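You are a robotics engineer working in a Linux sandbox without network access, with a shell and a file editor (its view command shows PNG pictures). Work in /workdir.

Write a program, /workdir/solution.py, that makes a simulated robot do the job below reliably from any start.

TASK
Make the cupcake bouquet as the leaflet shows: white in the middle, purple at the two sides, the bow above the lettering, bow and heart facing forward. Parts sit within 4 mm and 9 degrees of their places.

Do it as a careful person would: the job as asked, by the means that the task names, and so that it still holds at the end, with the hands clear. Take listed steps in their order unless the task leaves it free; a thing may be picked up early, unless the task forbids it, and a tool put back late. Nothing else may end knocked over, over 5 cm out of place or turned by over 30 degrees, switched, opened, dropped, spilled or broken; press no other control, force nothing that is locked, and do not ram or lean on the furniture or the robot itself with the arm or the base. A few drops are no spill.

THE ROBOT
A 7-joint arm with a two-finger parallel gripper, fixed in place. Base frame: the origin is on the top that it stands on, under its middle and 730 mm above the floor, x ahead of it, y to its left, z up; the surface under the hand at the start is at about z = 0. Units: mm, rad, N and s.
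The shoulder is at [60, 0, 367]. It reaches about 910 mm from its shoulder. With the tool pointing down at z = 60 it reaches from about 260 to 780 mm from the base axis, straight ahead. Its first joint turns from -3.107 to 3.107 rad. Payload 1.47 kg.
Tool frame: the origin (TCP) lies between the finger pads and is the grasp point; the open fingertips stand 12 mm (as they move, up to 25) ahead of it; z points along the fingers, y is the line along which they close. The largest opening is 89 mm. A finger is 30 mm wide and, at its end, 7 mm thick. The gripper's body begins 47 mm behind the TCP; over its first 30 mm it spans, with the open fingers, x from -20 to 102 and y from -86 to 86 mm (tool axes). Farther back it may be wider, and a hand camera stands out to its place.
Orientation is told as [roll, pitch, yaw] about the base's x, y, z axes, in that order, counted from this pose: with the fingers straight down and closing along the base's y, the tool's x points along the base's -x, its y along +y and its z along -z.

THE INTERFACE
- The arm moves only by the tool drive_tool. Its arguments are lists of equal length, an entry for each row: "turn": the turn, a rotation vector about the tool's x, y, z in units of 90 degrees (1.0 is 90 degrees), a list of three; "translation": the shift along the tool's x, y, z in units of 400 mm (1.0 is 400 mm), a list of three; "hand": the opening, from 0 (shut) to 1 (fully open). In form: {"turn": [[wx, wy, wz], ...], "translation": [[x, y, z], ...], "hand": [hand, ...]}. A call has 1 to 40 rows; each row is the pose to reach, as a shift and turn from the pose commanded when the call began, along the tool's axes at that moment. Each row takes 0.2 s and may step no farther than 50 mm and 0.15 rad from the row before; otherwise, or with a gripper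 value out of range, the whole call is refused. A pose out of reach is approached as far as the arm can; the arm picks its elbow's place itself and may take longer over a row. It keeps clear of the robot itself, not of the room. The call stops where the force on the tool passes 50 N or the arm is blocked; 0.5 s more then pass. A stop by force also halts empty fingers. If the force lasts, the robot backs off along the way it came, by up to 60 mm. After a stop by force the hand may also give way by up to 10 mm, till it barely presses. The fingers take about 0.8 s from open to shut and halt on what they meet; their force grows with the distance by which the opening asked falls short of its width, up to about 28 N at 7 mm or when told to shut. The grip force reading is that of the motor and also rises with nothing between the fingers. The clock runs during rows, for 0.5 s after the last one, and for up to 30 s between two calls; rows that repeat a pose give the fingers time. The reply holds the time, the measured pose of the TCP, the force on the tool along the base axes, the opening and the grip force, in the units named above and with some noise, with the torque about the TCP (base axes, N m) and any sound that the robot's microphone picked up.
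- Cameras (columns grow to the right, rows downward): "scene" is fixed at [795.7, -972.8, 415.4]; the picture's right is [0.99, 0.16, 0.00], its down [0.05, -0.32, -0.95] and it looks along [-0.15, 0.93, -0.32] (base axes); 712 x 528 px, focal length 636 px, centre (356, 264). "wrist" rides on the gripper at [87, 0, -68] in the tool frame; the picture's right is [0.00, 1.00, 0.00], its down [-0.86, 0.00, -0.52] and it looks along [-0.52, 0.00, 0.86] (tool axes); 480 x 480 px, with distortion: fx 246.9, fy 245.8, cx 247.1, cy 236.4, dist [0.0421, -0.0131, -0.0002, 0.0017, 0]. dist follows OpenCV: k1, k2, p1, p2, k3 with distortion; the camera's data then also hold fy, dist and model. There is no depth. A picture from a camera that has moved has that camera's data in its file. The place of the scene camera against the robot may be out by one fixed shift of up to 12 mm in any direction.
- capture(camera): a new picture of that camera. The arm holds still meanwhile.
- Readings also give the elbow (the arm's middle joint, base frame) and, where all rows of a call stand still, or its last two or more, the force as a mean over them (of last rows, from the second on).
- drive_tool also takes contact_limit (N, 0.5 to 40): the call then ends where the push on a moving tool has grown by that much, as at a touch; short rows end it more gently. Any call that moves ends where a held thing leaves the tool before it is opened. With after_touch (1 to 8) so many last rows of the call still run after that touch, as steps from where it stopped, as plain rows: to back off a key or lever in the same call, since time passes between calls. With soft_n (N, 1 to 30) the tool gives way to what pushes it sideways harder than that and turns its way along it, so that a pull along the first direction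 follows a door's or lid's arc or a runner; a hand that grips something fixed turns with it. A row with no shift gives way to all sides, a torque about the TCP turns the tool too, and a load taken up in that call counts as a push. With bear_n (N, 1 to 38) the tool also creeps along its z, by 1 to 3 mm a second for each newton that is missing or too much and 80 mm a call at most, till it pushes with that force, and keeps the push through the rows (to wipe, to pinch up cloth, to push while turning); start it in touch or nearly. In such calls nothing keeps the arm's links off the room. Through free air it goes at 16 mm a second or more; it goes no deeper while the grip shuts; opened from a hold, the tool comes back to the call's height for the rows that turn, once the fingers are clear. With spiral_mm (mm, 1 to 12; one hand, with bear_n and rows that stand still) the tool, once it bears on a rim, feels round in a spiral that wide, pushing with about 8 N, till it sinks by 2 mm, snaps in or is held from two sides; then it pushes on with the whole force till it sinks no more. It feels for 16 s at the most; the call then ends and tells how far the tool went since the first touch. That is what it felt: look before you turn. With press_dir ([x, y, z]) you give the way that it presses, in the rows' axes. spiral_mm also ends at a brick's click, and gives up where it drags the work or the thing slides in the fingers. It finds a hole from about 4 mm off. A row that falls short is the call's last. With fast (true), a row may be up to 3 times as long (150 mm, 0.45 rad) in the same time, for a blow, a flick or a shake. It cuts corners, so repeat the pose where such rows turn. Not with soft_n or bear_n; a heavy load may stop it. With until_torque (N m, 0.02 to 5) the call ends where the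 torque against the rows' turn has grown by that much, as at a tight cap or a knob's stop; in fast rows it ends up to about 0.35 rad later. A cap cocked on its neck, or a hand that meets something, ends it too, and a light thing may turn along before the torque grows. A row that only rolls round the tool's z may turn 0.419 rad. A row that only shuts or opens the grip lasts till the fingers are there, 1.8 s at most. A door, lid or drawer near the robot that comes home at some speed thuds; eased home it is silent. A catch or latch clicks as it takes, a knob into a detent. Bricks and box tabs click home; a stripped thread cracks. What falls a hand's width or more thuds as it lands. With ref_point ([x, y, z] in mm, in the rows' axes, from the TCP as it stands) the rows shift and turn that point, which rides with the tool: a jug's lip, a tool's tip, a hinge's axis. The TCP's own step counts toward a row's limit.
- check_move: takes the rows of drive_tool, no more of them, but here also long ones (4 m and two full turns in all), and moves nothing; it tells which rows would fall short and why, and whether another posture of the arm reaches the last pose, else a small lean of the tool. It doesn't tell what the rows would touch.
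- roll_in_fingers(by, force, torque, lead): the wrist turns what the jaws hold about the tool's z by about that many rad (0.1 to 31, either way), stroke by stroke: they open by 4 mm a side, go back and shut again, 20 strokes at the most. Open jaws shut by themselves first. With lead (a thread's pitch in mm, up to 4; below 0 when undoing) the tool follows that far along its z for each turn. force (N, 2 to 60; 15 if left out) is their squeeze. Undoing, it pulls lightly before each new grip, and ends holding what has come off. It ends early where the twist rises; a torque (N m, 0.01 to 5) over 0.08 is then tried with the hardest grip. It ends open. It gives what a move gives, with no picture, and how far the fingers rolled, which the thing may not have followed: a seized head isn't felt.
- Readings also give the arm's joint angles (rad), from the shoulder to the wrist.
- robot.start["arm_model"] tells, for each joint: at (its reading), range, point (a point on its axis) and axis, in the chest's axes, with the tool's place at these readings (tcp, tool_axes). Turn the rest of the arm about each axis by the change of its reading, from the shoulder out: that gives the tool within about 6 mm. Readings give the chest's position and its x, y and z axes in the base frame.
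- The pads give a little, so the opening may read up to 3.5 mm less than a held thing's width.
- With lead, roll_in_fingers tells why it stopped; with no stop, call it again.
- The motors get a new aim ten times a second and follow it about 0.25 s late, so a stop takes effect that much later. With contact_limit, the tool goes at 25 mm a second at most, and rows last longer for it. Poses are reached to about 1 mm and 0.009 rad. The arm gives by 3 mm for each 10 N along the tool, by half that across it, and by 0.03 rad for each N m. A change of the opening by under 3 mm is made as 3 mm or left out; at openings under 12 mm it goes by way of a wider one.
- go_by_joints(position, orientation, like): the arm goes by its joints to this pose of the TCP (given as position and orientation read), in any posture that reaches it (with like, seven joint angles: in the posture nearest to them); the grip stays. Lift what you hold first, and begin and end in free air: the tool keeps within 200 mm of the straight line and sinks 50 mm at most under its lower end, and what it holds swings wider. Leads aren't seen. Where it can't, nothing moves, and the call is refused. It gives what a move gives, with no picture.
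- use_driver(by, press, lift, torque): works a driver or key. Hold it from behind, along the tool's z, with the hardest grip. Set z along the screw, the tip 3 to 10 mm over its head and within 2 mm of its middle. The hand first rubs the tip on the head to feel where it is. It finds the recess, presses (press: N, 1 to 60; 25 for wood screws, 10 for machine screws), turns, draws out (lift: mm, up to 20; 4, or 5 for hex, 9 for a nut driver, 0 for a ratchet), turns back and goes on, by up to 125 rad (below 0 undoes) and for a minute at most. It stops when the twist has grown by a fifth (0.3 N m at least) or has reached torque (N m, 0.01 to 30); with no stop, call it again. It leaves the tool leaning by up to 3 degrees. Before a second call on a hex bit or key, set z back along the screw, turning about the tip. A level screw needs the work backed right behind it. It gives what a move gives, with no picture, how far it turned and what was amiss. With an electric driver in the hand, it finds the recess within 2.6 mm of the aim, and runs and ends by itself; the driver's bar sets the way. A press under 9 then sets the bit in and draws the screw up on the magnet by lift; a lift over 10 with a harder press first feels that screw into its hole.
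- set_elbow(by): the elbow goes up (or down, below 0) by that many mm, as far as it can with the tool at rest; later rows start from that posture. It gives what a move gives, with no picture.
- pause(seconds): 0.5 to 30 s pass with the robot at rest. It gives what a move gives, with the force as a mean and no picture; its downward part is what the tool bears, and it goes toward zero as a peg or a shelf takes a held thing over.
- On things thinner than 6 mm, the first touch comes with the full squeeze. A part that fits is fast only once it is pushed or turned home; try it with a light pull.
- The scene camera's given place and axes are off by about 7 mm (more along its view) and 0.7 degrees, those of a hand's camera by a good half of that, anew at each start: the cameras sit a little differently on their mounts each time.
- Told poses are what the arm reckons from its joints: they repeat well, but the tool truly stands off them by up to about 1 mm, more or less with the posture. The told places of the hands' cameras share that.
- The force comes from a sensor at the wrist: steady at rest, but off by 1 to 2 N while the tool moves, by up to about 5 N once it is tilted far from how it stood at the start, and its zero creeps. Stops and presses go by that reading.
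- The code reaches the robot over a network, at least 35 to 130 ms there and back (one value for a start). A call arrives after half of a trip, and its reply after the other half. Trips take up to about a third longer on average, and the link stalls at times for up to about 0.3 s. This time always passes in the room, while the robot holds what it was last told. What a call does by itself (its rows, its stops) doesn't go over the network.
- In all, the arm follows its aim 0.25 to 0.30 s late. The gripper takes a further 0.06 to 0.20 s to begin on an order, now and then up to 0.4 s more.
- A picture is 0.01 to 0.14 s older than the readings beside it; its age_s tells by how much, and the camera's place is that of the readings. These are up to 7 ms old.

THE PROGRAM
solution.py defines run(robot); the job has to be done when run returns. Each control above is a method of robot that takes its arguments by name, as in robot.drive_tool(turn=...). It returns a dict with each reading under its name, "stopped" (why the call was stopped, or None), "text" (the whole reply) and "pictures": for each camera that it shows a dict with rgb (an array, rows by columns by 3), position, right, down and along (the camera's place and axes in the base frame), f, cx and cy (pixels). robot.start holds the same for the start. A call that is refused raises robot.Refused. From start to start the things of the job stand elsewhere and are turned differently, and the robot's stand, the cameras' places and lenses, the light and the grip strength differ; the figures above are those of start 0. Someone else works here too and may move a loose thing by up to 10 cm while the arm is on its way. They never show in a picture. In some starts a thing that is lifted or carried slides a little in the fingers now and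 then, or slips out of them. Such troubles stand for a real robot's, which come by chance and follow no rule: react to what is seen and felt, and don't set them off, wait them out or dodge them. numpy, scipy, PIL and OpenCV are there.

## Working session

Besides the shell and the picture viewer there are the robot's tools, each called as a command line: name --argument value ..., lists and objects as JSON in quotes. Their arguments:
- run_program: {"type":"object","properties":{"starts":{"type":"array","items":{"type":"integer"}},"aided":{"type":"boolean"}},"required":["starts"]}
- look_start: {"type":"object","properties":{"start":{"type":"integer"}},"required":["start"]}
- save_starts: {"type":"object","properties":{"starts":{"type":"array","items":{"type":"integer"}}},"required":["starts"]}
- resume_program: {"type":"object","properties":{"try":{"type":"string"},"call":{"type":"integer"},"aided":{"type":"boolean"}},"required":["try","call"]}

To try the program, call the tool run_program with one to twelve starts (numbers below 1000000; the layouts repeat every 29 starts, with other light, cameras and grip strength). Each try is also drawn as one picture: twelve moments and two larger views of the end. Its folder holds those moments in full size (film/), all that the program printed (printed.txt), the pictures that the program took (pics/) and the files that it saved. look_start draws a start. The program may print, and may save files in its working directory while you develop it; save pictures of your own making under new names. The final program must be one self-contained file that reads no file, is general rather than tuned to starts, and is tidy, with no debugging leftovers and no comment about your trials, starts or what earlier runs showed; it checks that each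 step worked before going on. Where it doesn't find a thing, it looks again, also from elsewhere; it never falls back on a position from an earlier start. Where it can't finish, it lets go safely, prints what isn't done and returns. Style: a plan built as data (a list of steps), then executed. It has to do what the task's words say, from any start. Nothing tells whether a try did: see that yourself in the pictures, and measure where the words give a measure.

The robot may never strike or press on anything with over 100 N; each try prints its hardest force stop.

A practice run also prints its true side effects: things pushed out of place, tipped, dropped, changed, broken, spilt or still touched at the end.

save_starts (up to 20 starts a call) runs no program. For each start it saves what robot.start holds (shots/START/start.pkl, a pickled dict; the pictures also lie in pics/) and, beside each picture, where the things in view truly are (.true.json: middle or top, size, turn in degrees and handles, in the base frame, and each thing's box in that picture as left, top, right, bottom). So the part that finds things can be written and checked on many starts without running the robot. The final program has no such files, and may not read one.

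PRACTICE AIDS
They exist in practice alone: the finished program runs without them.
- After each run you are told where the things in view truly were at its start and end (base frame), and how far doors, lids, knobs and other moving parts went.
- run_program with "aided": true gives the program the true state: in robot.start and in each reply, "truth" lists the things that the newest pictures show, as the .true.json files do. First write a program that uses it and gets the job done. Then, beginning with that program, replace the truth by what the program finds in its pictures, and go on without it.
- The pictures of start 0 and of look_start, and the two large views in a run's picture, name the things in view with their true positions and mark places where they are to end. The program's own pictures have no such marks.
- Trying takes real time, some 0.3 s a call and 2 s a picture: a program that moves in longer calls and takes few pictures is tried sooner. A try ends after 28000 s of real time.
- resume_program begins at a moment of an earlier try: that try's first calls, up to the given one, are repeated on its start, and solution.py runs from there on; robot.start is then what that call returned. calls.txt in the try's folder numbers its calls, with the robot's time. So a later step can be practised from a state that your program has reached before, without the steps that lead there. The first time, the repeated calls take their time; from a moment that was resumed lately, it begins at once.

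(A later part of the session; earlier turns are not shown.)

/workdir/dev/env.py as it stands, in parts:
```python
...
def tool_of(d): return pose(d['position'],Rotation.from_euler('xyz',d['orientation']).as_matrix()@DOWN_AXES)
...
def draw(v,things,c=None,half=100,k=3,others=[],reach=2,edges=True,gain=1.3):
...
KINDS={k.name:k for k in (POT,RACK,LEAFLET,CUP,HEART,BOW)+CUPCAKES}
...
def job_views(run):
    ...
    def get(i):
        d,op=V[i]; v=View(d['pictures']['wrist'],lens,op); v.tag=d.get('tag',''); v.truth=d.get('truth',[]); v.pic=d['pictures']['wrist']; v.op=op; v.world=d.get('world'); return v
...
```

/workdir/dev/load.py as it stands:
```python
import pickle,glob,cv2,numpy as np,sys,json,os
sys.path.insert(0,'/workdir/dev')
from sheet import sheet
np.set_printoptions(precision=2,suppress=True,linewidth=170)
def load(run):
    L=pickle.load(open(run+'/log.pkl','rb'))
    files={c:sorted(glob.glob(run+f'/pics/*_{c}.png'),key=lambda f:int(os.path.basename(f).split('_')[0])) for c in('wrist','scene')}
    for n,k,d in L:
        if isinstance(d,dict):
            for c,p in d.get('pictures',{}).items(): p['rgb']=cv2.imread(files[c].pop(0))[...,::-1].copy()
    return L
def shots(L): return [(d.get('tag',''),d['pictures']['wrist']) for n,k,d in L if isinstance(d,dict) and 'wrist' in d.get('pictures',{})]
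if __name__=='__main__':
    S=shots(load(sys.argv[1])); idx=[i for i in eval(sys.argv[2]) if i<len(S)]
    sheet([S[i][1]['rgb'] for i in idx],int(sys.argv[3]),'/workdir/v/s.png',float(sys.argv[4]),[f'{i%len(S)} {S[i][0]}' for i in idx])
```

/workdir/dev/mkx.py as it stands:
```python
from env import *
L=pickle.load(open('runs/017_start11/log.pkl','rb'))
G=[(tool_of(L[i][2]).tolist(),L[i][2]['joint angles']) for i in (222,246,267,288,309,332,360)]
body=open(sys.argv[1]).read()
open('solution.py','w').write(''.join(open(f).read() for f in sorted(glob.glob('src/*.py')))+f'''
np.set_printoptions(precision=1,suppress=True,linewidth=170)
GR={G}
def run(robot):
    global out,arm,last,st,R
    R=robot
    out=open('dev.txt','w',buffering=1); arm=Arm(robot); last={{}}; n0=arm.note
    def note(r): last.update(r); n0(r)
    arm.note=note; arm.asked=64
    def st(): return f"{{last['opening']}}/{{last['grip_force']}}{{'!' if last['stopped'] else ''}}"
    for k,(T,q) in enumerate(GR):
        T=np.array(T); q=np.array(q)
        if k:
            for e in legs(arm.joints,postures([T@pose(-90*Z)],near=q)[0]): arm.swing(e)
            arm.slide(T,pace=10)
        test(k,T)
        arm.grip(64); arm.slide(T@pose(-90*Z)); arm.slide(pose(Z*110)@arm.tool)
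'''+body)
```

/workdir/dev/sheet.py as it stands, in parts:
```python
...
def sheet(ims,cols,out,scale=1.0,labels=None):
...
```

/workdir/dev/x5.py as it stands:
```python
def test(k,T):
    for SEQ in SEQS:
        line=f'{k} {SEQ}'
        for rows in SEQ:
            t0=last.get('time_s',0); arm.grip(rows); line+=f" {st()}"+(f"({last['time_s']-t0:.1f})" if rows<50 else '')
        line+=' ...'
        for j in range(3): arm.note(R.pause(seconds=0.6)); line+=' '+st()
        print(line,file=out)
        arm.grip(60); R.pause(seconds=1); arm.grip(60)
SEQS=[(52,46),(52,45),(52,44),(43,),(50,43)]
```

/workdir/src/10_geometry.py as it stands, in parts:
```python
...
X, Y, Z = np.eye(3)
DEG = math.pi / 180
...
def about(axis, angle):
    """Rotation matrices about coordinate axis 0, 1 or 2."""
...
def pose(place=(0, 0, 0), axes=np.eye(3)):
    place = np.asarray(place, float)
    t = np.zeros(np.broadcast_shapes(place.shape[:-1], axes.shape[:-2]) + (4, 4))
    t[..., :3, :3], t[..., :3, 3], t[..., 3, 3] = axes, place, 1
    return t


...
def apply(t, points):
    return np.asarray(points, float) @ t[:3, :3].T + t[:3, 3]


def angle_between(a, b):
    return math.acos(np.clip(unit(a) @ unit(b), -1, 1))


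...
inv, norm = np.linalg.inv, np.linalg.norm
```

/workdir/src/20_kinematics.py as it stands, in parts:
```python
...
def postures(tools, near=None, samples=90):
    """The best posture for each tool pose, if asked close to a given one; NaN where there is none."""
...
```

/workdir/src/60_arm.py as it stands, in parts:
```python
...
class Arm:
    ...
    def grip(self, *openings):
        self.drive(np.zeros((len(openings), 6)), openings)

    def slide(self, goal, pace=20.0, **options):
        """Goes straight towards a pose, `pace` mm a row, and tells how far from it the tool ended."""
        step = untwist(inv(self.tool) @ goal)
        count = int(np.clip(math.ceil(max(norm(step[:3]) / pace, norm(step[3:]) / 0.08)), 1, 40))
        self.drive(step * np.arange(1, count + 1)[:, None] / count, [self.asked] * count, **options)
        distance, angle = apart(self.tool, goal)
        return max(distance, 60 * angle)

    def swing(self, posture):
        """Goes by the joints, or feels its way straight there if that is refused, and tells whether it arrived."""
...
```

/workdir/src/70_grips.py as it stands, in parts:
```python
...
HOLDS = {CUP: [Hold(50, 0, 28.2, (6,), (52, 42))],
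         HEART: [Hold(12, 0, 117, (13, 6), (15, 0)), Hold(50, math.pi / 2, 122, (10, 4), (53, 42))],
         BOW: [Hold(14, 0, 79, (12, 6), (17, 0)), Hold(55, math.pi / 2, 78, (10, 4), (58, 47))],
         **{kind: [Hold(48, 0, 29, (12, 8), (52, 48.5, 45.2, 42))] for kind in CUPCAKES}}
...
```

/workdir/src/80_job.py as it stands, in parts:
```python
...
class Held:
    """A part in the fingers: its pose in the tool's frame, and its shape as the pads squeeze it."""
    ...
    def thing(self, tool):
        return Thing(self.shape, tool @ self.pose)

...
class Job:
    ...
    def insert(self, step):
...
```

```bash
cd /workdir; sort -s -k2,3 runs/022*/dev.txt
```

```text
5 (43,) 42.9/2.1(1.5) ... 42.9/2.5 42.9/3.0 42.9/2.4
2 (43,) 43.2/2.6(1.5) ... 43.2/2.4 43.2/2.6 43.2/2.1
3 (43,) 43.2/9.3(1.3) ... 43.9/3.3 45.9/0.2 43.2/2.4
1 (43,) 43.6/1.8(1.9) ... 43.6/2.6 43.6/1.8 43.6/2.4
4 (43,) 43.9/1.6(1.3) ... 43.6/1.6 43.6/1.3 43.6/0.9
0 (43,) 43.9/3.0(1.3) ... 43.9/2.4 43.9/2.2 43.9/2.8
6 (43,) 43.9/4.2(1.3) ... 43.6/2.7 43.6/2.7 43.6/2.7
0 (50, 43) 49.5/0.4 43.6/3.1(1.6) ... 43.6/3.2 43.6/2.9 43.6/2.7
1 (50, 43) 50.2/0.0 43.9/3.6(1.1) ... 43.6/2.2 43.6/2.8 43.6/2.3
2 (50, 43) 49.5/0.0 43.9/2.4(1.1) ... 43.9/2.2 43.9/2.0 43.9/1.9
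3 (50, 43) 50.2/0.1 43.9/2.2(1.3) ... 43.9/1.6 43.9/1.6 43.9/1.9
4 (50, 43) 50.5/0.0 43.2/3.4(1.1) ... 42.2/2.0 42.9/2.5 42.2/1.8
5 (50, 43) 49.5/0.0 43.6/2.4(1.3) ... 43.6/2.4 43.6/1.3 43.6/2.1
6 (50, 43) 49.5/0.0 44.6/2.8(1.0) ... 44.6/2.0 44.6/2.7 44.6/2.0
0 (52, 44) 51.5/0.1 44.9/1.9(1.3) ... 45.2/2.1 45.2/1.9 45.2/2.2
1 (52, 44) 51.5/0.0 44.9/2.1(1.2) ... 44.9/1.6 44.9/2.0 44.9/1.7
2 (52, 44) 51.5/0.0 44.9/2.1(1.3) ... 44.9/2.0 44.9/1.9 44.9/1.3
3 (52, 44) 51.5/0.1 45.2/3.4(1.0) ... 44.9/2.5 44.9/2.3 44.9/1.9
4 (52, 44) 52.1/0.1 46.9/2.2!(2.1) ... 43.9/1.1 43.9/1.0 43.9/1.4
5 (52, 44) 52.1/0.0 39.9/14.7(1.2) ... 44.6/1.1 44.6/1.5 44.6/1.0
6 (52, 44) 51.5/0.1 44.9/2.4(1.3) ... 44.9/2.3 44.9/1.9 44.9/2.3
0 (52, 45) 52.1/0.1 44.6/0.1(1.8) ... 45.2/1.3 45.2/1.5 45.2/1.4
1 (52, 45) 52.1/0.0 45.2/2.7(1.1) ... 44.9/1.7 44.9/1.3 44.9/1.4
2 (52, 45) 52.1/0.1 45.2/2.7(1.1) ... 45.2/1.4 45.2/1.4 44.9/1.2
3 (52, 45) 52.1/0.1 45.9/1.7(1.1) ... 45.9/1.8 45.9/1.7 45.9/0.9
4 (52, 45) 51.5/0.0 45.2/1.2(1.3) ... 45.2/1.0 45.2/0.8 45.2/1.5
5 (52, 45) 51.5/0.0 45.5/1.5(1.1) ... 45.5/0.9 45.5/1.3 45.5/0.8
6 (52, 45) 52.1/0.0 45.2/2.3(1.3) ... 44.9/1.8 45.2/2.2 45.2/2.0
0 (52, 46) 51.5/0.1 46.5/1.8(1.9) ... 46.5/1.1 46.5/1.2 46.5/0.7
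1 (52, 46) 52.1/0.1 46.5/0.9(1.1) ... 46.5/1.3 46.5/0.6 46.5/0.7
2 (52, 46) 52.1/0.1 45.5/6.7(1.1) ... 44.9/15.4 46.5/0.8 46.5/0.4
3 (52, 46) 51.5/0.1 46.5/1.6(1.1) ... 46.5/0.9 46.5/1.7 46.5/1.1
4 (52, 46) 51.5/0.1 45.9/0.9(1.1) ... 45.9/0.3 45.9/0.3 45.9/1.0
5 (52, 46) 52.1/0.0 45.9/1.1!(1.8) ... 45.9/0.5 45.9/1.1 45.9/0.6
6 (52, 46) 52.5/0.0 45.9/2.8(1.1) ... 45.5/1.8 45.5/1.5 45.5/1.4
```

```bash
cd /workdir; sed -i 's/^SEQS=.*/SEQS=[(50,43),(50,42.5),(49,42.8),(50,43.2),(49,43.1)]/' dev/x5.py; python3 dev/mkx.py dev/x5.py
```

```text
(no output)
```

resume_program --try "017_start11" --call 221

```text
start 11: the program ran to its end; ended at 732 s after 313 calls; force stops 0; side effects: none; picture: runs/023_start11/film.png
truly, at the start (base frame, mm): bouquet pot middle [442.0, -74.0, 59.0], turned -135.0 degrees; green stem cup middle [726.0, 307.0, 15.0], turned 149.0 degrees; green stem cup middle [475.0, 322.0, 19.0], turned 139.0 degrees; green stem cup middle [721.0, 113.0, 29.0], turned -133.0 degrees; green stem cup middle [396.0, 229.0, 19.0], turned -72.0 degrees; green stem cup middle [265.0, 89.0, 19.0], turned -51.0 degrees; green stem cup middle [638.0, -21.0, 20.0], turned 138.0 degrees; green stem cup middle [645.0, 111.0, 24.0], turned 20.0 degrees; white rose cupcake middle [175.0, -172.0, 28.0], turned 148.0 degrees; purple rose cupcake middle [230.0, -316.0, 26.0], turned -115.0 degrees; pink rose cupcake middle [211.0, -112.0, 28.0], turned -118.0 degrees; pink rose cupcake middle [101.0, -291.0, 28.0], turned -71.0 degrees; purple rose cupcake middle [292.0, -127.0, 28.0], turned -23.0 degrees; pink rose cupcake middle [138.0, -232.0, 28.0], turned 23.0 degrees; pink rose cupcake middle [417.0, -243.0, 24.0], turned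 -7.0 degrees; pink bow pick middle [769.0, 164.0, 55.0], turned -133.0 degrees
truly, at the end (base frame, mm): bouquet pot middle [443.0, -75.0, 59.0], turned -135.0 degrees; green stem cup middle [381.0, -60.0, 99.0], turned 162.0 degrees; green stem cup middle [398.0, -124.0, 99.0], turned 83.0 degrees; green stem cup middle [462.0, -140.0, 99.0], turned -148.0 degrees; green stem cup middle [509.0, -93.0, 99.0], turned -96.0 degrees; green stem cup middle [491.0, -30.0, 99.0], turned -96.0 degrees; green stem cup middle [428.0, -13.0, 99.0], turned -24.0 degrees; green stem cup middle [445.0, -77.0, 117.0], turned 87.0 degrees; white rose cupcake middle [175.0, -172.0, 28.0], turned 148.0 degrees; purple rose cupcake middle [231.0, -317.0, 26.0], turned -116.0 degrees; pink rose cupcake middle [212.0, -111.0, 28.0], turned -118.0 degrees; pink rose cupcake middle [114.0, -291.0, 28.0], turned -76.0 degrees; purple rose cupcake middle [293.0, -125.0, 28.0], turned -25.0 degrees; pink rose cupcake middle [138.0, -230.0, 28.0], turned 22.0 degrees; pink bow pick middle [768.0, 163.0, 55.0], turned -132.0 degrees; red heart pick middle [818.0, 218.0, 76.0], turned -132.0 degrees
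```

```bash
cd /workdir; sort -s -k2,3 runs/023*/dev.txt
```

```text
0 (49, 42.8) 49.2/0.9(1.0) 43.6/2.4(1.7) ... 43.6/2.7 43.6/3.0 43.6/2.4
1 (49, 42.8) 49.2/0.1(1.3) 42.9/9.6(1.1) ... 41.2/19.7 43.9/0.7 43.9/1.4
2 (49, 42.8) 49.2/0.0(1.5) 43.6/2.3(1.3) ... 43.6/1.9 43.6/2.1 43.6/2.1
3 (49, 42.8) 49.2/0.0(1.1) 43.6/2.9(1.3) ... 43.2/1.8 43.2/2.2 43.2/1.8
4 (49, 42.8) 48.8/0.0(1.1) 42.9/10.0(1.0) ... 43.6/1.1 46.5/4.9 43.2/1.1
5 (49, 42.8) 48.8/0.0(1.2) 42.9/2.7(1.3) ... 42.9/1.9 42.9/2.1 42.9/2.4
6 (49, 42.8) 49.5/0.1(1.1) 41.9/4.1(1.6) ... 41.9/4.6 41.9/4.3 41.9/4.6
0 (49, 43.1) 49.2/0.8(1.1) 43.9/2.4!(1.6) ... 43.9/1.9 43.9/1.6 43.9/1.7
1 (49, 43.1) 48.8/0.1(1.3) 43.9/1.8(1.1) ... 43.6/1.6 43.6/1.5 43.6/2.0
2 (49, 43.1) 48.8/0.0(1.2) 43.9/2.7(1.1) ... 43.9/1.9 43.9/2.2 43.9/1.9
3 (49, 43.1) 48.5/0.1(1.3) 42.9/2.9(1.2) ... 42.2/2.9 42.2/3.0 42.2/2.3
4 (49, 43.1) 49.2/0.1(1.1) 43.6/2.1(1.1) ... 43.2/2.0 43.2/1.7 43.2/1.6
5 (49, 43.1) 49.2/0.0(1.3) 38.3/14.0(1.3) ... 43.6/2.0 43.6/1.6 43.6/1.6
6 (49, 43.1) 49.2/0.7(1.3) 47.9/3.2!(1.8) ... 44.6/2.6 44.6/2.1 44.6/2.5
0 (50, 42.5) 50.2/0.0 43.6/2.8(1.8) ... 43.6/3.0 43.6/3.1 43.6/2.7
1 (50, 42.5) 50.5/0.1 43.9/3.3(1.3) ... 43.6/2.6 43.6/2.6 43.6/1.9
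2 (50, 42.5) 49.5/0.0 43.2/0.2(1.8) ... 42.9/2.3 42.9/2.0 42.9/2.8
3 (50, 42.5) 50.5/0.0 43.6/2.3(1.3) ... 43.6/1.9 43.6/2.1 43.6/1.9
4 (50, 42.5) 50.5/0.1 43.6/2.0(1.0) ... 43.2/1.8 43.2/1.4 43.2/1.5
5 (50, 42.5) 49.5/0.0 52.1/0.7(2.0) ... 43.2/2.5 43.2/1.9 43.2/1.7
6 (50, 42.5) 50.5/0.0 44.6/3.4(1.0) ... 43.9/2.7 43.9/2.9 43.9/2.6
0 (50, 43) 49.5/0.1 42.9/3.2(1.6) ... 42.9/3.2 42.9/3.4 42.9/2.9
1 (50, 43) 49.5/0.1 43.9/2.9(1.3) ... 43.9/3.0 43.9/2.0 43.9/1.8
2 (50, 43) 50.5/0.0 42.2/3.6(1.2) ... 42.2/3.1 42.2/3.4 42.2/3.1
3 (50, 43) 50.5/0.1 41.9/19.4(1.3) ... 43.6/1.6 43.6/1.8 43.6/1.8
4 (50, 43) 50.2/0.0 43.9/1.9(1.1) ... 43.6/1.1 43.6/1.4 43.6/1.1
5 (50, 43) 50.2/0.1 43.9/1.8(1.1) ... 43.9/1.5 43.9/1.8 43.9/1.3
6 (50, 43) 50.5/0.0 45.9/10.6!(1.9) ... 46.9/7.9 45.5/5.0 43.9/2.8
0 (50, 43.2) 50.2/0.0 43.6/2.6(2.6) ... 43.6/3.0 43.6/2.7 43.6/2.5
1 (50, 43.2) 49.5/0.1 40.9/18.1(1.3) ... 43.9/1.4 43.9/1.2 43.9/1.8
2 (50, 43.2) 50.2/0.0 44.6/2.6(1.3) ... 43.9/2.1 43.9/2.0 43.9/1.9
3 (50, 43.2) 50.2/0.1 43.9/2.0(1.3) ... 43.9/1.6 43.9/2.1 43.9/2.0
4 (50, 43.2) 50.2/0.0 43.9/2.2(1.0) ... 43.6/0.7 43.6/1.2 43.6/1.0
5 (50, 43.2) 49.5/0.0 43.9/2.7!(1.9) ... 43.6/1.2 43.6/1.6 43.6/1.1
6 (50, 43.2) 50.2/0.0 44.9/2.8(1.3) ... 44.6/2.3 44.6/2.1 44.6/2.1
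```

```bash
cd /workdir; sed -e 's/^SEQS=.*//' -e 's/for SEQ in SEQS/for SEQ in [(52,(42,41,40,39,41,40,38)[k])]*4/' dev/x5.py > dev/x6.py; python3 dev/mkx.py dev/x6.py
```

```text
(no output)
```

resume_program --try "017_start11" --call 221

```text
start 11: the program ran to its end; ended at 667 s after 257 calls; force stops 0; side effects: none; picture: runs/024_start11/film.png
truly, at the start (base frame, mm): bouquet pot middle [442.0, -74.0, 59.0], turned -135.0 degrees; green stem cup middle [726.0, 307.0, 15.0], turned 149.0 degrees; green stem cup middle [475.0, 322.0, 19.0], turned 139.0 degrees; green stem cup middle [721.0, 113.0, 29.0], turned -133.0 degrees; green stem cup middle [396.0, 229.0, 19.0], turned -72.0 degrees; green stem cup middle [265.0, 89.0, 19.0], turned -51.0 degrees; green stem cup middle [638.0, -21.0, 20.0], turned 138.0 degrees; green stem cup middle [645.0, 111.0, 24.0], turned 20.0 degrees; white rose cupcake middle [175.0, -172.0, 28.0], turned 148.0 degrees; purple rose cupcake middle [230.0, -316.0, 26.0], turned -115.0 degrees; pink rose cupcake middle [211.0, -112.0, 28.0], turned -118.0 degrees; pink rose cupcake middle [101.0, -291.0, 28.0], turned -71.0 degrees; purple rose cupcake middle [292.0, -127.0, 28.0], turned -23.0 degrees; pink rose cupcake middle [138.0, -232.0, 28.0], turned 23.0 degrees; pink rose cupcake middle [417.0, -243.0, 24.0], turned -7.0 degrees; pink bow pick middle [769.0, 164.0, 55.0], turned -133.0 degrees
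truly, at the end (base frame, mm): bouquet pot middle [443.0, -75.0, 59.0], turned -135.0 degrees; green stem cup middle [381.0, -60.0, 99.0], turned 162.0 degrees; green stem cup middle [398.0, -124.0, 99.0], turned 83.0 degrees; green stem cup middle [462.0, -140.0, 99.0], turned -148.0 degrees; green stem cup middle [509.0, -93.0, 99.0], turned -96.0 degrees; green stem cup middle [491.0, -30.0, 99.0], turned -96.0 degrees; green stem cup middle [428.0, -13.0, 99.0], turned -24.0 degrees; green stem cup middle [445.0, -77.0, 117.0], turned 87.0 degrees; white rose cupcake middle [175.0, -172.0, 28.0], turned 148.0 degrees; purple rose cupcake middle [231.0, -316.0, 26.0], turned -116.0 degrees; pink rose cupcake middle [213.0, -112.0, 28.0], turned -118.0 degrees; pink rose cupcake middle [113.0, -291.0, 28.0], turned -74.0 degrees; purple rose cupcake middle [293.0, -127.0, 28.0], turned -25.0 degrees; pink rose cupcake middle [138.0, -231.0, 28.0], turned 22.0 degrees; pink bow pick middle [768.0, 163.0, 55.0], turned -132.0 degrees; red heart pick middle [818.0, 218.0, 76.0], turned -132.0 degrees
```

```bash
cd /workdir; cat runs/024*/dev.txt; python3 -c "
import pickle
L=pickle.load(open('runs/017_start11/log.pkl','rb'))
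for i in (222,246,267,288,309,332,360): print(L[i][2]['position'])"
```

```text
0 (52, 42) 51.5/0.1 43.6/2.9(1.0) ... 43.6/2.9 43.6/3.1 43.6/2.6
0 (52, 42) 51.5/0.0 43.6/3.1(1.3) ... 43.6/3.3 43.6/2.8 43.6/3.0
0 (52, 42) 52.1/0.2 43.6/2.8(1.1) ... 43.6/3.0 43.6/3.3 43.6/3.6
0 (52, 42) 52.1/0.0 43.6/2.6(1.3) ... 43.6/2.9 43.6/2.4 43.6/2.7
1 (52, 41) 52.1/0.0 42.9/3.0(1.3) ... 42.9/3.0 42.9/3.5 42.9/2.8
1 (52, 41) 52.1/0.0 41.9/3.4(1.8) ... 41.9/3.2 41.9/3.4 41.9/3.3
1 (52, 41) 52.1/0.1 42.2/3.6(1.6) ... 41.9/3.7 41.9/4.1 41.9/3.7
1 (52, 41) 51.5/0.0 42.9/6.4(2.2) ... 42.9/3.2 41.9/1.8 41.9/1.8
2 (52, 40) 51.5/0.1 41.9/4.0(1.3) ... 41.6/4.1 41.6/3.6 41.6/3.3
2 (52, 40) 52.1/0.1 41.9/3.5(1.2) ... 41.9/3.8 41.9/3.4 41.9/3.3
2 (52, 40) 52.5/0.0 43.2/8.1!(2.1) ... 41.9/3.6 41.9/3.1 41.9/3.1
2 (52, 40) 52.1/0.1 41.2/4.9(1.9) ... 41.6/3.8 41.6/4.1 41.6/3.9
3 (52, 39) 52.1/0.1 41.2/5.4(1.8) ... 41.2/5.9 41.2/5.5 41.2/5.3
3 (52, 39) 52.1/0.0 41.2/6.3(1.9) ... 40.9/5.7 40.9/5.9 40.9/5.6
3 (52, 39) 52.1/0.1 41.2/5.6(1.8) ... 41.2/5.3 41.2/5.3 41.2/5.8
3 (52, 39) 52.1/0.0 40.9/3.0(2.4) ... 41.6/4.8 41.6/4.8 41.6/5.0
4 (52, 41) 51.5/0.0 42.2/4.0(1.3) ... 42.2/3.2 42.2/2.7 42.2/3.5
4 (52, 41) 51.5/0.0 42.9/4.3(1.3) ... 42.2/3.4 42.2/2.8 42.2/2.8
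4 (52, 41) 52.1/0.0 42.9/3.1(1.2) ... 42.9/2.7 42.9/3.1 42.9/2.8
4 (52, 41) 52.1/0.1 42.9/3.2(1.3) ... 42.9/3.1 42.9/3.1 42.9/2.3
5 (52, 40) 52.1/0.0 41.6/6.9(1.5) ... 39.9/5.2 39.9/4.6 39.9/4.7
5 (52, 40) 52.5/0.1 40.3/5.3(1.3) ... 41.2/3.1 40.9/2.6 40.9/2.1
5 (52, 40) 51.5/0.1 40.9/3.1(1.0) ... 40.9/2.5 40.9/2.4 40.9/3.0
5 (52, 40) 51.5/0.1 40.9/2.3(1.3) ... 40.9/2.1 40.9/3.1 40.9/3.2
6 (52, 38) 52.5/0.1 40.3/7.5(1.8) ... 40.3/6.8 40.3/7.0 40.3/6.9
6 (52, 38) 52.1/0.0 40.3/6.7(2.0) ... 40.3/6.7 40.3/7.2 40.3/6.8
6 (52, 38) 52.5/0.1 40.3/6.8(1.9) ... 40.3/7.1 40.3/6.7 40.3/7.0
6 (52, 38) 52.5/0.0 40.3/5.6(1.8) ... 40.9/6.6 40.9/5.9 40.9/6.4
[234.8, -318.2, 44.1]
[295.1, -129.3, 48.2]
[418.6, -240.5, 45.3]
[102.1, -294.6, 47.6]
[113.8, -293.4, 46.1]
[134.9, -233.5, 48.0]
[213.0, -118.5, 44.6]
```

```bash
cd /workdir; cat > dev/x7.py <<'EOF'
def test(k,T):
    SEQ,n={0:([(52,),(44,)],14),1:([(52,48.5,45.2,42)],6),2:([(53,49.8,46.7,43.5)],8),3:([(52,48.5,45.2,42)],0),4:([(50,46.5,43.2,40)],5),5:([(50,46.5,43.2,40)],2),6:([(53,49.8,46.7,43.5)],8)}[k]
    line=f'{k} {SEQ}'
    for i in range(n):
        for rows in SEQ: arm.grip(*rows)
        F=[last['grip_force']]; s=bool(last['stopped'])
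        for j in range(3): arm.note(R.pause(seconds=0.9)); F.append(last['grip_force'])
        line+=f" | {'!' if s else ''}{max(F):.0f} {last['opening']}/{np.mean(F[-2:]):.1f}"
        arm.grip(60); R.pause(seconds=1)
    print(line,file=out)
EOF
python3 dev/mkx.py dev/x7.py
```

```text
(no output)
```

resume_program --try "017_start11" --call 221

```text
start 11: the program ran to its end; ended at 800 s after 305 calls; force stops 0; side effects: cb cake4 broken; picture: runs/025_start11/film.png
truly, at the start (base frame, mm): bouquet pot middle [442.0, -74.0, 59.0], turned -135.0 degrees; green stem cup middle [726.0, 307.0, 15.0], turned 149.0 degrees; green stem cup middle [475.0, 322.0, 19.0], turned 139.0 degrees; green stem cup middle [721.0, 113.0, 29.0], turned -133.0 degrees; green stem cup middle [396.0, 229.0, 19.0], turned -72.0 degrees; green stem cup middle [265.0, 89.0, 19.0], turned -51.0 degrees; green stem cup middle [638.0, -21.0, 20.0], turned 138.0 degrees; green stem cup middle [645.0, 111.0, 24.0], turned 20.0 degrees; white rose cupcake middle [175.0, -172.0, 28.0], turned 148.0 degrees; purple rose cupcake middle [230.0, -316.0, 26.0], turned -115.0 degrees; pink rose cupcake middle [211.0, -112.0, 28.0], turned -118.0 degrees; pink rose cupcake middle [101.0, -291.0, 28.0], turned -71.0 degrees; purple rose cupcake middle [292.0, -127.0, 28.0], turned -23.0 degrees; pink rose cupcake middle [138.0, -232.0, 28.0], turned 23.0 degrees; pink rose cupcake middle [417.0, -243.0, 24.0], turned -7.0 degrees; pink bow pick middle [769.0, 164.0, 55.0], turned -133.0 degrees
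truly, at the end (base frame, mm): bouquet pot middle [443.0, -75.0, 59.0], turned -135.0 degrees; green stem cup middle [381.0, -60.0, 99.0], turned 162.0 degrees; green stem cup middle [398.0, -124.0, 99.0], turned 83.0 degrees; green stem cup middle [462.0, -140.0, 99.0], turned -148.0 degrees; green stem cup middle [509.0, -93.0, 99.0], turned -96.0 degrees; green stem cup middle [491.0, -30.0, 99.0], turned -96.0 degrees; green stem cup middle [428.0, -13.0, 99.0], turned -24.0 degrees; green stem cup middle [445.0, -77.0, 117.0], turned 87.0 degrees; white rose cupcake middle [175.0, -172.0, 28.0], turned 148.0 degrees; purple rose cupcake middle [231.0, -316.0, 26.0], turned -115.0 degrees; pink rose cupcake middle [213.0, -111.0, 28.0], turned -118.0 degrees; pink rose cupcake middle [114.0, -292.0, 28.0], turned -71.0 degrees; purple rose cupcake middle [292.0, -127.0, 28.0], turned -25.0 degrees; pink rose cupcake middle [138.0, -231.0, 28.0], turned 22.0 degrees; pink bow pick middle [768.0, 163.0, 55.0], turned -132.0 degrees; red heart pick middle [818.0, 218.0, 76.0], turned -132.0 degrees
```

```bash
cd /workdir; cat runs/025*/dev.txt
```

```text
0 [(52,), (44,)] | 2 44.9/1.9 | !4 44.9/1.6 | 2 44.9/1.2 | 3 44.6/2.0 | 2 44.6/2.0 | 14 44.9/1.5 | !2 44.9/1.8 | 3 43.9/1.8 | 2 44.9/1.6 | 16 44.6/1.3 | 2 44.6/1.2 | 3 43.6/1.9 | 2 43.9/2.0 | 2 44.6/1.4
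1 [(52, 48.5, 45.2, 42)] | 4 41.9/3.9 | 4 42.2/3.6 | 18 42.9/1.1 | 3 41.6/2.1 | !1 42.9/1.1 | 2 41.6/2.3
2 [(53, 49.8, 46.7, 43.5)] | !2 44.6/1.5 | !4 43.9/1.5 | !4 43.2/1.8 | !2 43.9/1.5 | !2 44.6/1.1 | 12 43.9/1.4 | !2 43.2/1.6 | !1 43.9/0.9
3 [(52, 48.5, 45.2, 42)]
4 [(50, 46.5, 43.2, 40)] | 14 40.3/2.7 | 17 40.9/2.2 | 18 40.3/2.3 | !6 40.9/1.9 | !6 41.2/1.2
5 [(50, 46.5, 43.2, 40)] | 5 40.9/4.2 | !7 41.2/3.9
6 [(53, 49.8, 46.7, 43.5)] | !6 44.6/2.3 | 4 42.9/3.5 | 4 42.9/3.6 | 4 43.2/3.3 | !6 44.9/1.1 | !2 44.9/1.6 | !2 44.6/1.3 | 3 42.9/2.5
```

```bash
cd /workdir; cat > dev/x8.py <<'EOF'
def where():
    near=[t for t in last.get('truth',[]) if 'cake' in t['name'] and norm(np.subtract(t['centre'],arm.tool[:3,3]))<45]
    if not near: return '-'
    p=apply(inv(arm.tool),near[0]['centre']); return f"[{p[0]:.1f},{p[1]:.1f},{p[2]:.1f} t{near[0]['tilt']}]"
def test(k,T):
    if k==3: return
    line=f'{k} '
    arm.grip(52); arm.grip((46,45.5,45,0,45,45.5,46)[k]); R.pause(seconds=2.5); F=[]
    for j in range(5): arm.note(R.pause(seconds=0.5)); F.append(last['grip_force'])
    T=arm.tool; q=arm.joints; arm.grip(arm.asked); line+=f' {arm.opening}/{np.mean(F):.1f} '+where()
    arm.slide(pose(Z*60)@T,pace=12); line+=' up '+st()+where(); q1=arm.joints
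    arm.note(R.pause(seconds=2)); line+=f" F{last['force']}"
    q2=postures([pose(Z*220)@T],near=q1)[0]; arm.swing(q2)
    q3=postures([pose((500,-150,330),arm.tool[:3,:3]@about(0,0.4)@about(2,0.8))],near=q2)[0]; arm.swing(q3); arm.swing(q2); arm.swing(q1)
    arm.grip(arm.asked); line+=' back '+st()+where()
    arm.slide(T,pace=12); arm.grip(60); arm.note(R.pause(seconds=2)); line+=f" F{last['force']}"
    print(line,file=out)
EOF
python3 dev/mkx.py dev/x8.py
```

```text
(no output)
```

resume_program --try "017_start11" --call 221 --aided true

```text
start 11: the program crashed; ended at 516 s after 116 calls; force stops 0; side effects: cb cake6 is still touched; picture: runs/026_start11/film.png
truly, at the start (base frame, mm): bouquet pot middle [442.0, -74.0, 59.0], turned -135.0 degrees; green stem cup middle [726.0, 307.0, 15.0], turned 149.0 degrees; green stem cup middle [475.0, 322.0, 19.0], turned 139.0 degrees; green stem cup middle [721.0, 113.0, 29.0], turned -133.0 degrees; green stem cup middle [396.0, 229.0, 19.0], turned -72.0 degrees; green stem cup middle [265.0, 89.0, 19.0], turned -51.0 degrees; green stem cup middle [638.0, -21.0, 20.0], turned 138.0 degrees; green stem cup middle [645.0, 111.0, 24.0], turned 20.0 degrees; white rose cupcake middle [175.0, -172.0, 28.0], turned 148.0 degrees; purple rose cupcake middle [230.0, -316.0, 26.0], turned -115.0 degrees; pink rose cupcake middle [211.0, -112.0, 28.0], turned -118.0 degrees; pink rose cupcake middle [101.0, -291.0, 28.0], turned -71.0 degrees; purple rose cupcake middle [292.0, -127.0, 28.0], turned -23.0 degrees; pink rose cupcake middle [138.0, -232.0, 28.0], turned 23.0 degrees; pink rose cupcake middle [417.0, -243.0, 24.0], turned -7.0 degrees; pink bow pick middle [769.0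, 164.0, 55.0], turned -133.0 degrees
truly, at the end (base frame, mm): bouquet pot middle [443.0, -75.0, 59.0], turned -135.0 degrees; green stem cup middle [381.0, -60.0, 99.0], turned 162.0 degrees; green stem cup middle [398.0, -124.0, 99.0], turned 83.0 degrees; green stem cup middle [462.0, -140.0, 99.0], turned -148.0 degrees; green stem cup middle [509.0, -93.0, 99.0], turned -96.0 degrees; green stem cup middle [491.0, -30.0, 99.0], turned -96.0 degrees; green stem cup middle [428.0, -13.0, 99.0], turned -24.0 degrees; green stem cup middle [445.0, -77.0, 117.0], turned 87.0 degrees; white rose cupcake middle [175.0, -172.0, 28.0], turned 148.0 degrees; purple rose cupcake middle [230.0, -316.0, 26.0], turned -116.0 degrees; pink rose cupcake middle [211.0, -112.0, 28.0], turned -118.0 degrees; pink rose cupcake middle [114.0, -290.0, 28.0], turned -71.0 degrees; purple rose cupcake middle [292.0, -126.0, 28.0], turned -24.0 degrees; pink rose cupcake middle [507.0, -153.0, 310.0], turned -26.0 degrees; pink bow pick middle [768.0, 163.0, 55.0], turned -132.0 degrees; red heart pick middle [818.0, 218.0, 76.0], turned -132.0 degrees
Traceback (most recent call last):
  File "solution.py", line 1605, in run
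    test(k,T)
    ~~~~^^^^^
  File "solution.py", line 1620, in test
    q3=postures([pose((500,-150,330),arm.tool[:3,:3]@about(0,0.4)@about(2,0.8))],near=q2)[0]; arm.swing(q3); arm.swing(q2); arm.swing(q1)
                                                                                                             ~~~~~~~~~^^^^
  File "solution.py", line 1016, in swing
    self.note(self.robot.go_by_joints(position=goal[:3, 3].tolist(), orientation=orientation.tolist(),
              ~~~~~~~~~~~~~~~~~~~~~~~^^^^^^^^^^^^^^^^^^^^^^^^^^^^^^^^^^^^^^^^^^^^^^^^^^^^^^^^^^^^^^^^^
Refused: it found no way there; nothing moved
```

```bash
cd /workdir; cat runs/026*/dev.txt
```

```text
0  46.5/1.3 [-0.1,0.2,17.3 t9] up 46.5/1.4[0.1,-0.0,18.0 t9] F[-0.6, 0.0, -0.4] back 46.5/1.6[-0.2,-0.4,18.4 t8] F[-0.4, 0.1, 0.5]
1  45.5/1.3 [1.4,0.1,21.0 t0] up 45.5/0.9[1.6,-0.0,21.0 t0] F[-0.7, -0.2, -0.7] back 45.5/1.2[1.0,-0.4,21.5 t0] F[-0.8, 0.0, 0.0]
2  44.9/1.3 - up 44.9/1.2- F[-0.6, 0.1, -0.6] back 44.9/0.9- F[-0.4, -0.1, -0.1]
4  44.9/1.8 [1.4,0.5,18.6 t0] up 44.9/2.1[1.0,0.6,19.2 t0] F[-0.7, -0.1, -0.2] back 44.9/1.8[1.2,0.2,18.3 t0] F[-0.5, -0.6, 0.0]
```

```bash
cd /workdir; cat dev/h4.py dev/h6.py; grep -n "held" runs/017_start11/dev.txt | sed -n '60,140p' | cut -c1-150 | grep -v "measure_held" | tail -32
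```

```text
from env import *
G=job_views(sys.argv[1]); ims=[]; ids=eval(sys.argv[2])
for i in ids:
    v=G(i); T=table_of(v.world); th=[t for t in T.things() if t is not STAND and t.kind is not LEAFLET and unit(t.middle-v.eye)@v.camera[:3,2]>.6]
    if v.world['held']: th.append(Thing(KINDS[v.world['held'][0]],v.tool@v.world['held'][1]))
    ims.append(draw(v,th,c=apply(v.tool,(0,0,40)),half=int(sys.argv[3]) if len(sys.argv)>3 else 120,k=float(sys.argv[4]) if len(sys.argv)>4 else 2,edges=False,gain=1.1))
sheet(ims,3,'v/s.png',1,[f'{i} {G.all[i][-25:]}' for i in ids])
from env import *
CZ={'stem cup':18.5,'heart':68,'bow':46.5}
for run in sorted(glob.glob('runs/011*')):
    G=job_views(run); last=None
    for i,tag in G.all.items():
        if not tag.endswith('measure_held'): continue
        v=G(i)
        if 'take' in tag:
            name,hp=v.world['held']; K=KINDS[name]; n=0
            A=inv(hp)@np.diag([1,min(1,(v.op-.3)/HOLDS[K][0].width),1,1])@hp
            K2=Kind(name,[Part(apply(A,p.points),p.colour,facing=p.facing) for p in K.parts],K.middle[2])
        n+=1
        if n>3: continue
        c=Z*CZ.get(name,24)
        tr=[apply(inv(v.tool),t['centre']) for t in v.truth if norm(np.subtract(t['centre'],v.tool[:3,3]))<45] or [np.zeros(3)*np.nan]
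        t=Thing(K2,v.tool@hp); fr=pose(axes=axes_along(t.middle-v.eye,v.tool[:3,0]))
        out=f"{i} {name[:4]} true {(tr[0]-apply(hp,c))[::2].round(1)}"
        for sp in ((2,.4,.05,.005,.05,.005),(3,.4,3,.005,.1,.005)):
            f,s=best_fit([t],[v],[],np.array(sp),4,fr); d=untwist(inv(pose(apply(hp,c)))@inv(v.tool)@f.pose@inv(hp)@pose(apply(hp,c)))
            out+=f" | {d[:3].round(1)} {d[4]/DEG:.1f} s{support(f,[v],[]):.2f} {s:.2f}"
        print(out)
188:   held 0.70 42.2 [ 0.16  0.05 -0.07] [0.1  0.47 0.01] 
192:   held 0.70 42.2 [-0.52 -0.01  0.36] [ 0.1  -0.44  0.01] 
206:   held 0.68 42.2 [-2.3   0.06  2.25] [ 0.04  1.95 -0.02] NOTE
209:   held 0.77 42.2 [-0.24 -0.08  0.1 ] [ 0.03  0.02 -0.01] 
213:   held 0.60 42.2 [-0.17 -0.04  0.06] [0.   0.02 0.01] 
225:268 STOP execute/attempt/fetch/take/withdraw/slide stopped in row 2: the held thing left the tool; the commanded pose is now the measured one None
226:   held 0.63 42.9 [-0.12  0.45  3.44] [ 0.66  0.24 -0.14] NOTE
229:   held 0.67 42.9 [-0.07 -0.01  0.48] [ 0.07  0.64 -0.02] 
233:   held 0.62 42.9 [ 0.6  -0.01 -0.49] [0.05 0.58 0.  ] 
245:288 STOP execute/attempt/fetch/take/close_on/grip stopped in row 4: the held thing left the tool; the commanded pose is now the measured one None 
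246:289 STOP execute/attempt/fetch/take/close_on/grip stopped in row 1: the held thing left the tool; the commanded pose is now the measured one None 
247:290 STOP execute/attempt/fetch/take/withdraw/slide stopped in row 5: the held thing left the tool; the commanded pose is now the measured one None
262:309 STOP execute/attempt/fetch/take/close_on/grip stopped in row 4: the held thing left the tool; the commanded pose is now the measured one None 
263:   held 0.67 42.9 [-0.41 -0.04  0.01] [ 0.06  2.21 -0.02] 
266:   held 0.72 42.9 [0.04 0.03 0.03] [ 0.02  0.43 -0.  ] 
270:   held 0.60 42.9 [ 0.08  0.01 -0.07] [ 0.04  0.3  -0.01] 
284:332 STOP execute/attempt/fetch/take/close_on/grip stopped in row 4: the held thing left the tool; the commanded pose is now the measured one None 
285:333 STOP execute/attempt/fetch/take/close_on/grip stopped in row 1: the held thing left the tool; the commanded pose is now the measured one None 
286:   held 0.54 42.2 [-2.09 -0.08  3.92] [ 0.06 -1.88 -0.05] NOTE
289:   held 0.65 42.2 [-8.3   0.56  5.56] [ 0.36 -5.68 -0.11] NOTE
293:   held 0.63 42.2 [-0.04  0.06  0.09] [ 0.03  0.   -0.01] 
306:361 STOP execute/attempt/fetch/take/withdraw/slide stopped in row 2: the held thing left the tool; the commanded pose is now the measured one None
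307:   held 0.61 43.2 [ 6.    0.01 11.86] [ 0.15 -1.06  0.05] NOTE
310:   held 0.64 43.2 [ 0.15 -0.1  -0.66] [ 0.01  0.21 -0.01] 
317:   held 0.63 43.2 [-0.5  -0.04 -0.03] [-0.   -0.79 -0.  ] 
324:   held 0.63 43.2 [-0.65  0.    0.17] [-0.01 -0.64  0.  ] 
331:   held 0.58 43.2 [-0.77  0.07  0.4 ] [-0.02 -0.06  0.02] 
```

```bash
cd /workdir; python3 - <<'EOF'
import sys; sys.path.insert(0,'dev')
from env import *
for r in ('runs/017_start11','runs/017_start20'):
    G=job_views(r)
    print([ (i,t.split('/')[-2][:4]) for i,t in G.all.items() if t.endswith('measure_held') and 'cake' in G.L[i][2]['world']['held'][0]])
EOF
```

```text
[(225, 'take'), (228, 'inse'), (230, 'inse'), (248, 'take'), (251, 'inse'), (253, 'inse'), (270, 'take'), (273, 'inse'), (275, 'inse'), (291, 'take'), (312, 'take'), (314, 'inse'), (316, 'inse'), (335, 'take'), (338, 'inse'), (340, 'inse'), (363, 'take'), (365, 'inse'), (385, 'inse'), (405, 'inse'), (426, 'put_')]
[(178, 'take'), (181, 'inse'), (183, 'inse'), (231, 'take'), (233, 'inse'), (235, 'inse'), (252, 'take'), (269, 'take'), (272, 'inse'), (274, 'inse'), (291, 'take'), (293, 'inse'), (295, 'inse'), (317, 'take'), (333, 'take'), (336, 'inse'), (338, 'inse'), (359, 'inse'), (361, 'inse'), (365, 'inse'), (369, 'inse'), (373, 'inse'), (388, 'take'), (435, 'take'), (438, 'inse'), (440, 'inse'), (454, 'take'), (457, 'inse'), (479, 'inse'), (501, 'put_')]
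```

```bash
cd /workdir; python3 - <<'EOF'
import sys; sys.path.insert(0,'dev')
from env import *
G=job_views('runs/017_start11'); ims=[]; ids=[248,251,253,335,338,340]
for i in ids:
    v=G(i)
    if 'take' in v.tag: name,hp=v.world['held']; K=KINDS[name]
    h=Held(K,HOLDS[K][0],hp,v.op)
    ims.append(draw(v,[h.thing(v.tool)],c=apply(v.tool,(0,0,22)),half=95,k=2.4,edges=False,gain=1.1))
sheet(ims,3,'v/s.png',1,[str(i) for i in ids])
EOF
```

```text
(no output)
```

View /workdir/v/s.png

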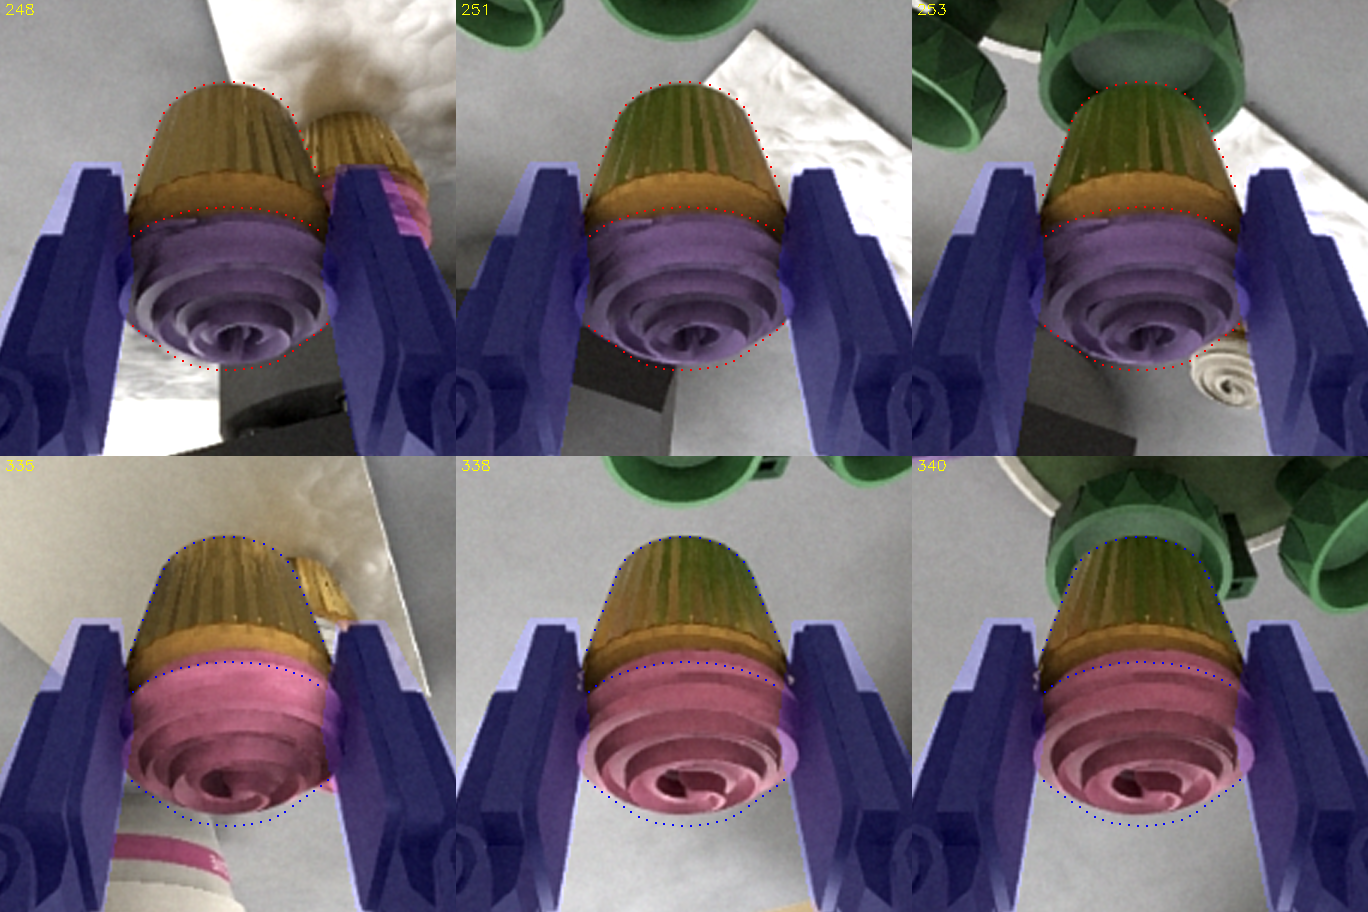

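```bash
cd /workdir; cat > dev/g2.py <<'EOF'
from env import *
# true slides of held things between consecutive measure_held calls
CZ={'stem cup':18.5,'heart':68,'bow':46.5}
for run in sorted(sum([glob.glob('runs/'+a+'*') for a in sys.argv[1:]],[])):
    if not os.path.exists(run+'/log.pkl'): continue
    L=pickle.load(open(run+'/log.pkl','rb')); last=None; n=0
    for i,(nm,k,d) in enumerate(L):
        if not isinstance(d,dict): continue
        if 'position' in d: T=tool_of(d)
        if not d.get('tag','').endswith('measure_held'): continue
        name,hp=d['world']['held']; c=apply(T@hp,Z*CZ.get(name,24)); key=name.split()[-1] if 'cake' not in name else 'cake'
        near=sorted([t for t in d.get('truth',[]) if key in t['name'] and ('cake' in t['name'])==(key=='cake') and norm(np.subtract(t['centre'],c))<30],key=lambda t:norm(np.subtract(t['centre'],c)))
        if 'take' in d['tag']: last=None
        if not near: continue
        p=apply(inv(T),near[0]['centre']); n+=1
        if last is not None and norm(p-last)>2: print(run,i,name,d['tag'].split('/')[-2],'slide',(p-last).round(1),'gravity',(-Z@T[:3,:3]).round(2),'tilt',near[0]['tilt'],round(angle_between((T@hp)[:3,2],Z)/DEG))
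        last=p
    print(run,n)
EOF
python3 dev/g2.py 009 010 011 017
```

```text
runs/009_start1 0
runs/009_start3 0
runs/010_start11 19
runs/010_start20 31
runs/011_start11 280 purple cupcake insert slide [-0.6  0.5 -2.1] gravity [0.12 0.39 0.91] tilt 25 23
runs/011_start11 284 purple cupcake insert slide [ 0.3  0.  -2.6] gravity [0.12 0.39 0.91] tilt 26 23
runs/011_start11 45
runs/011_start20 19
runs/017_start11 48
runs/017_start20 48
```

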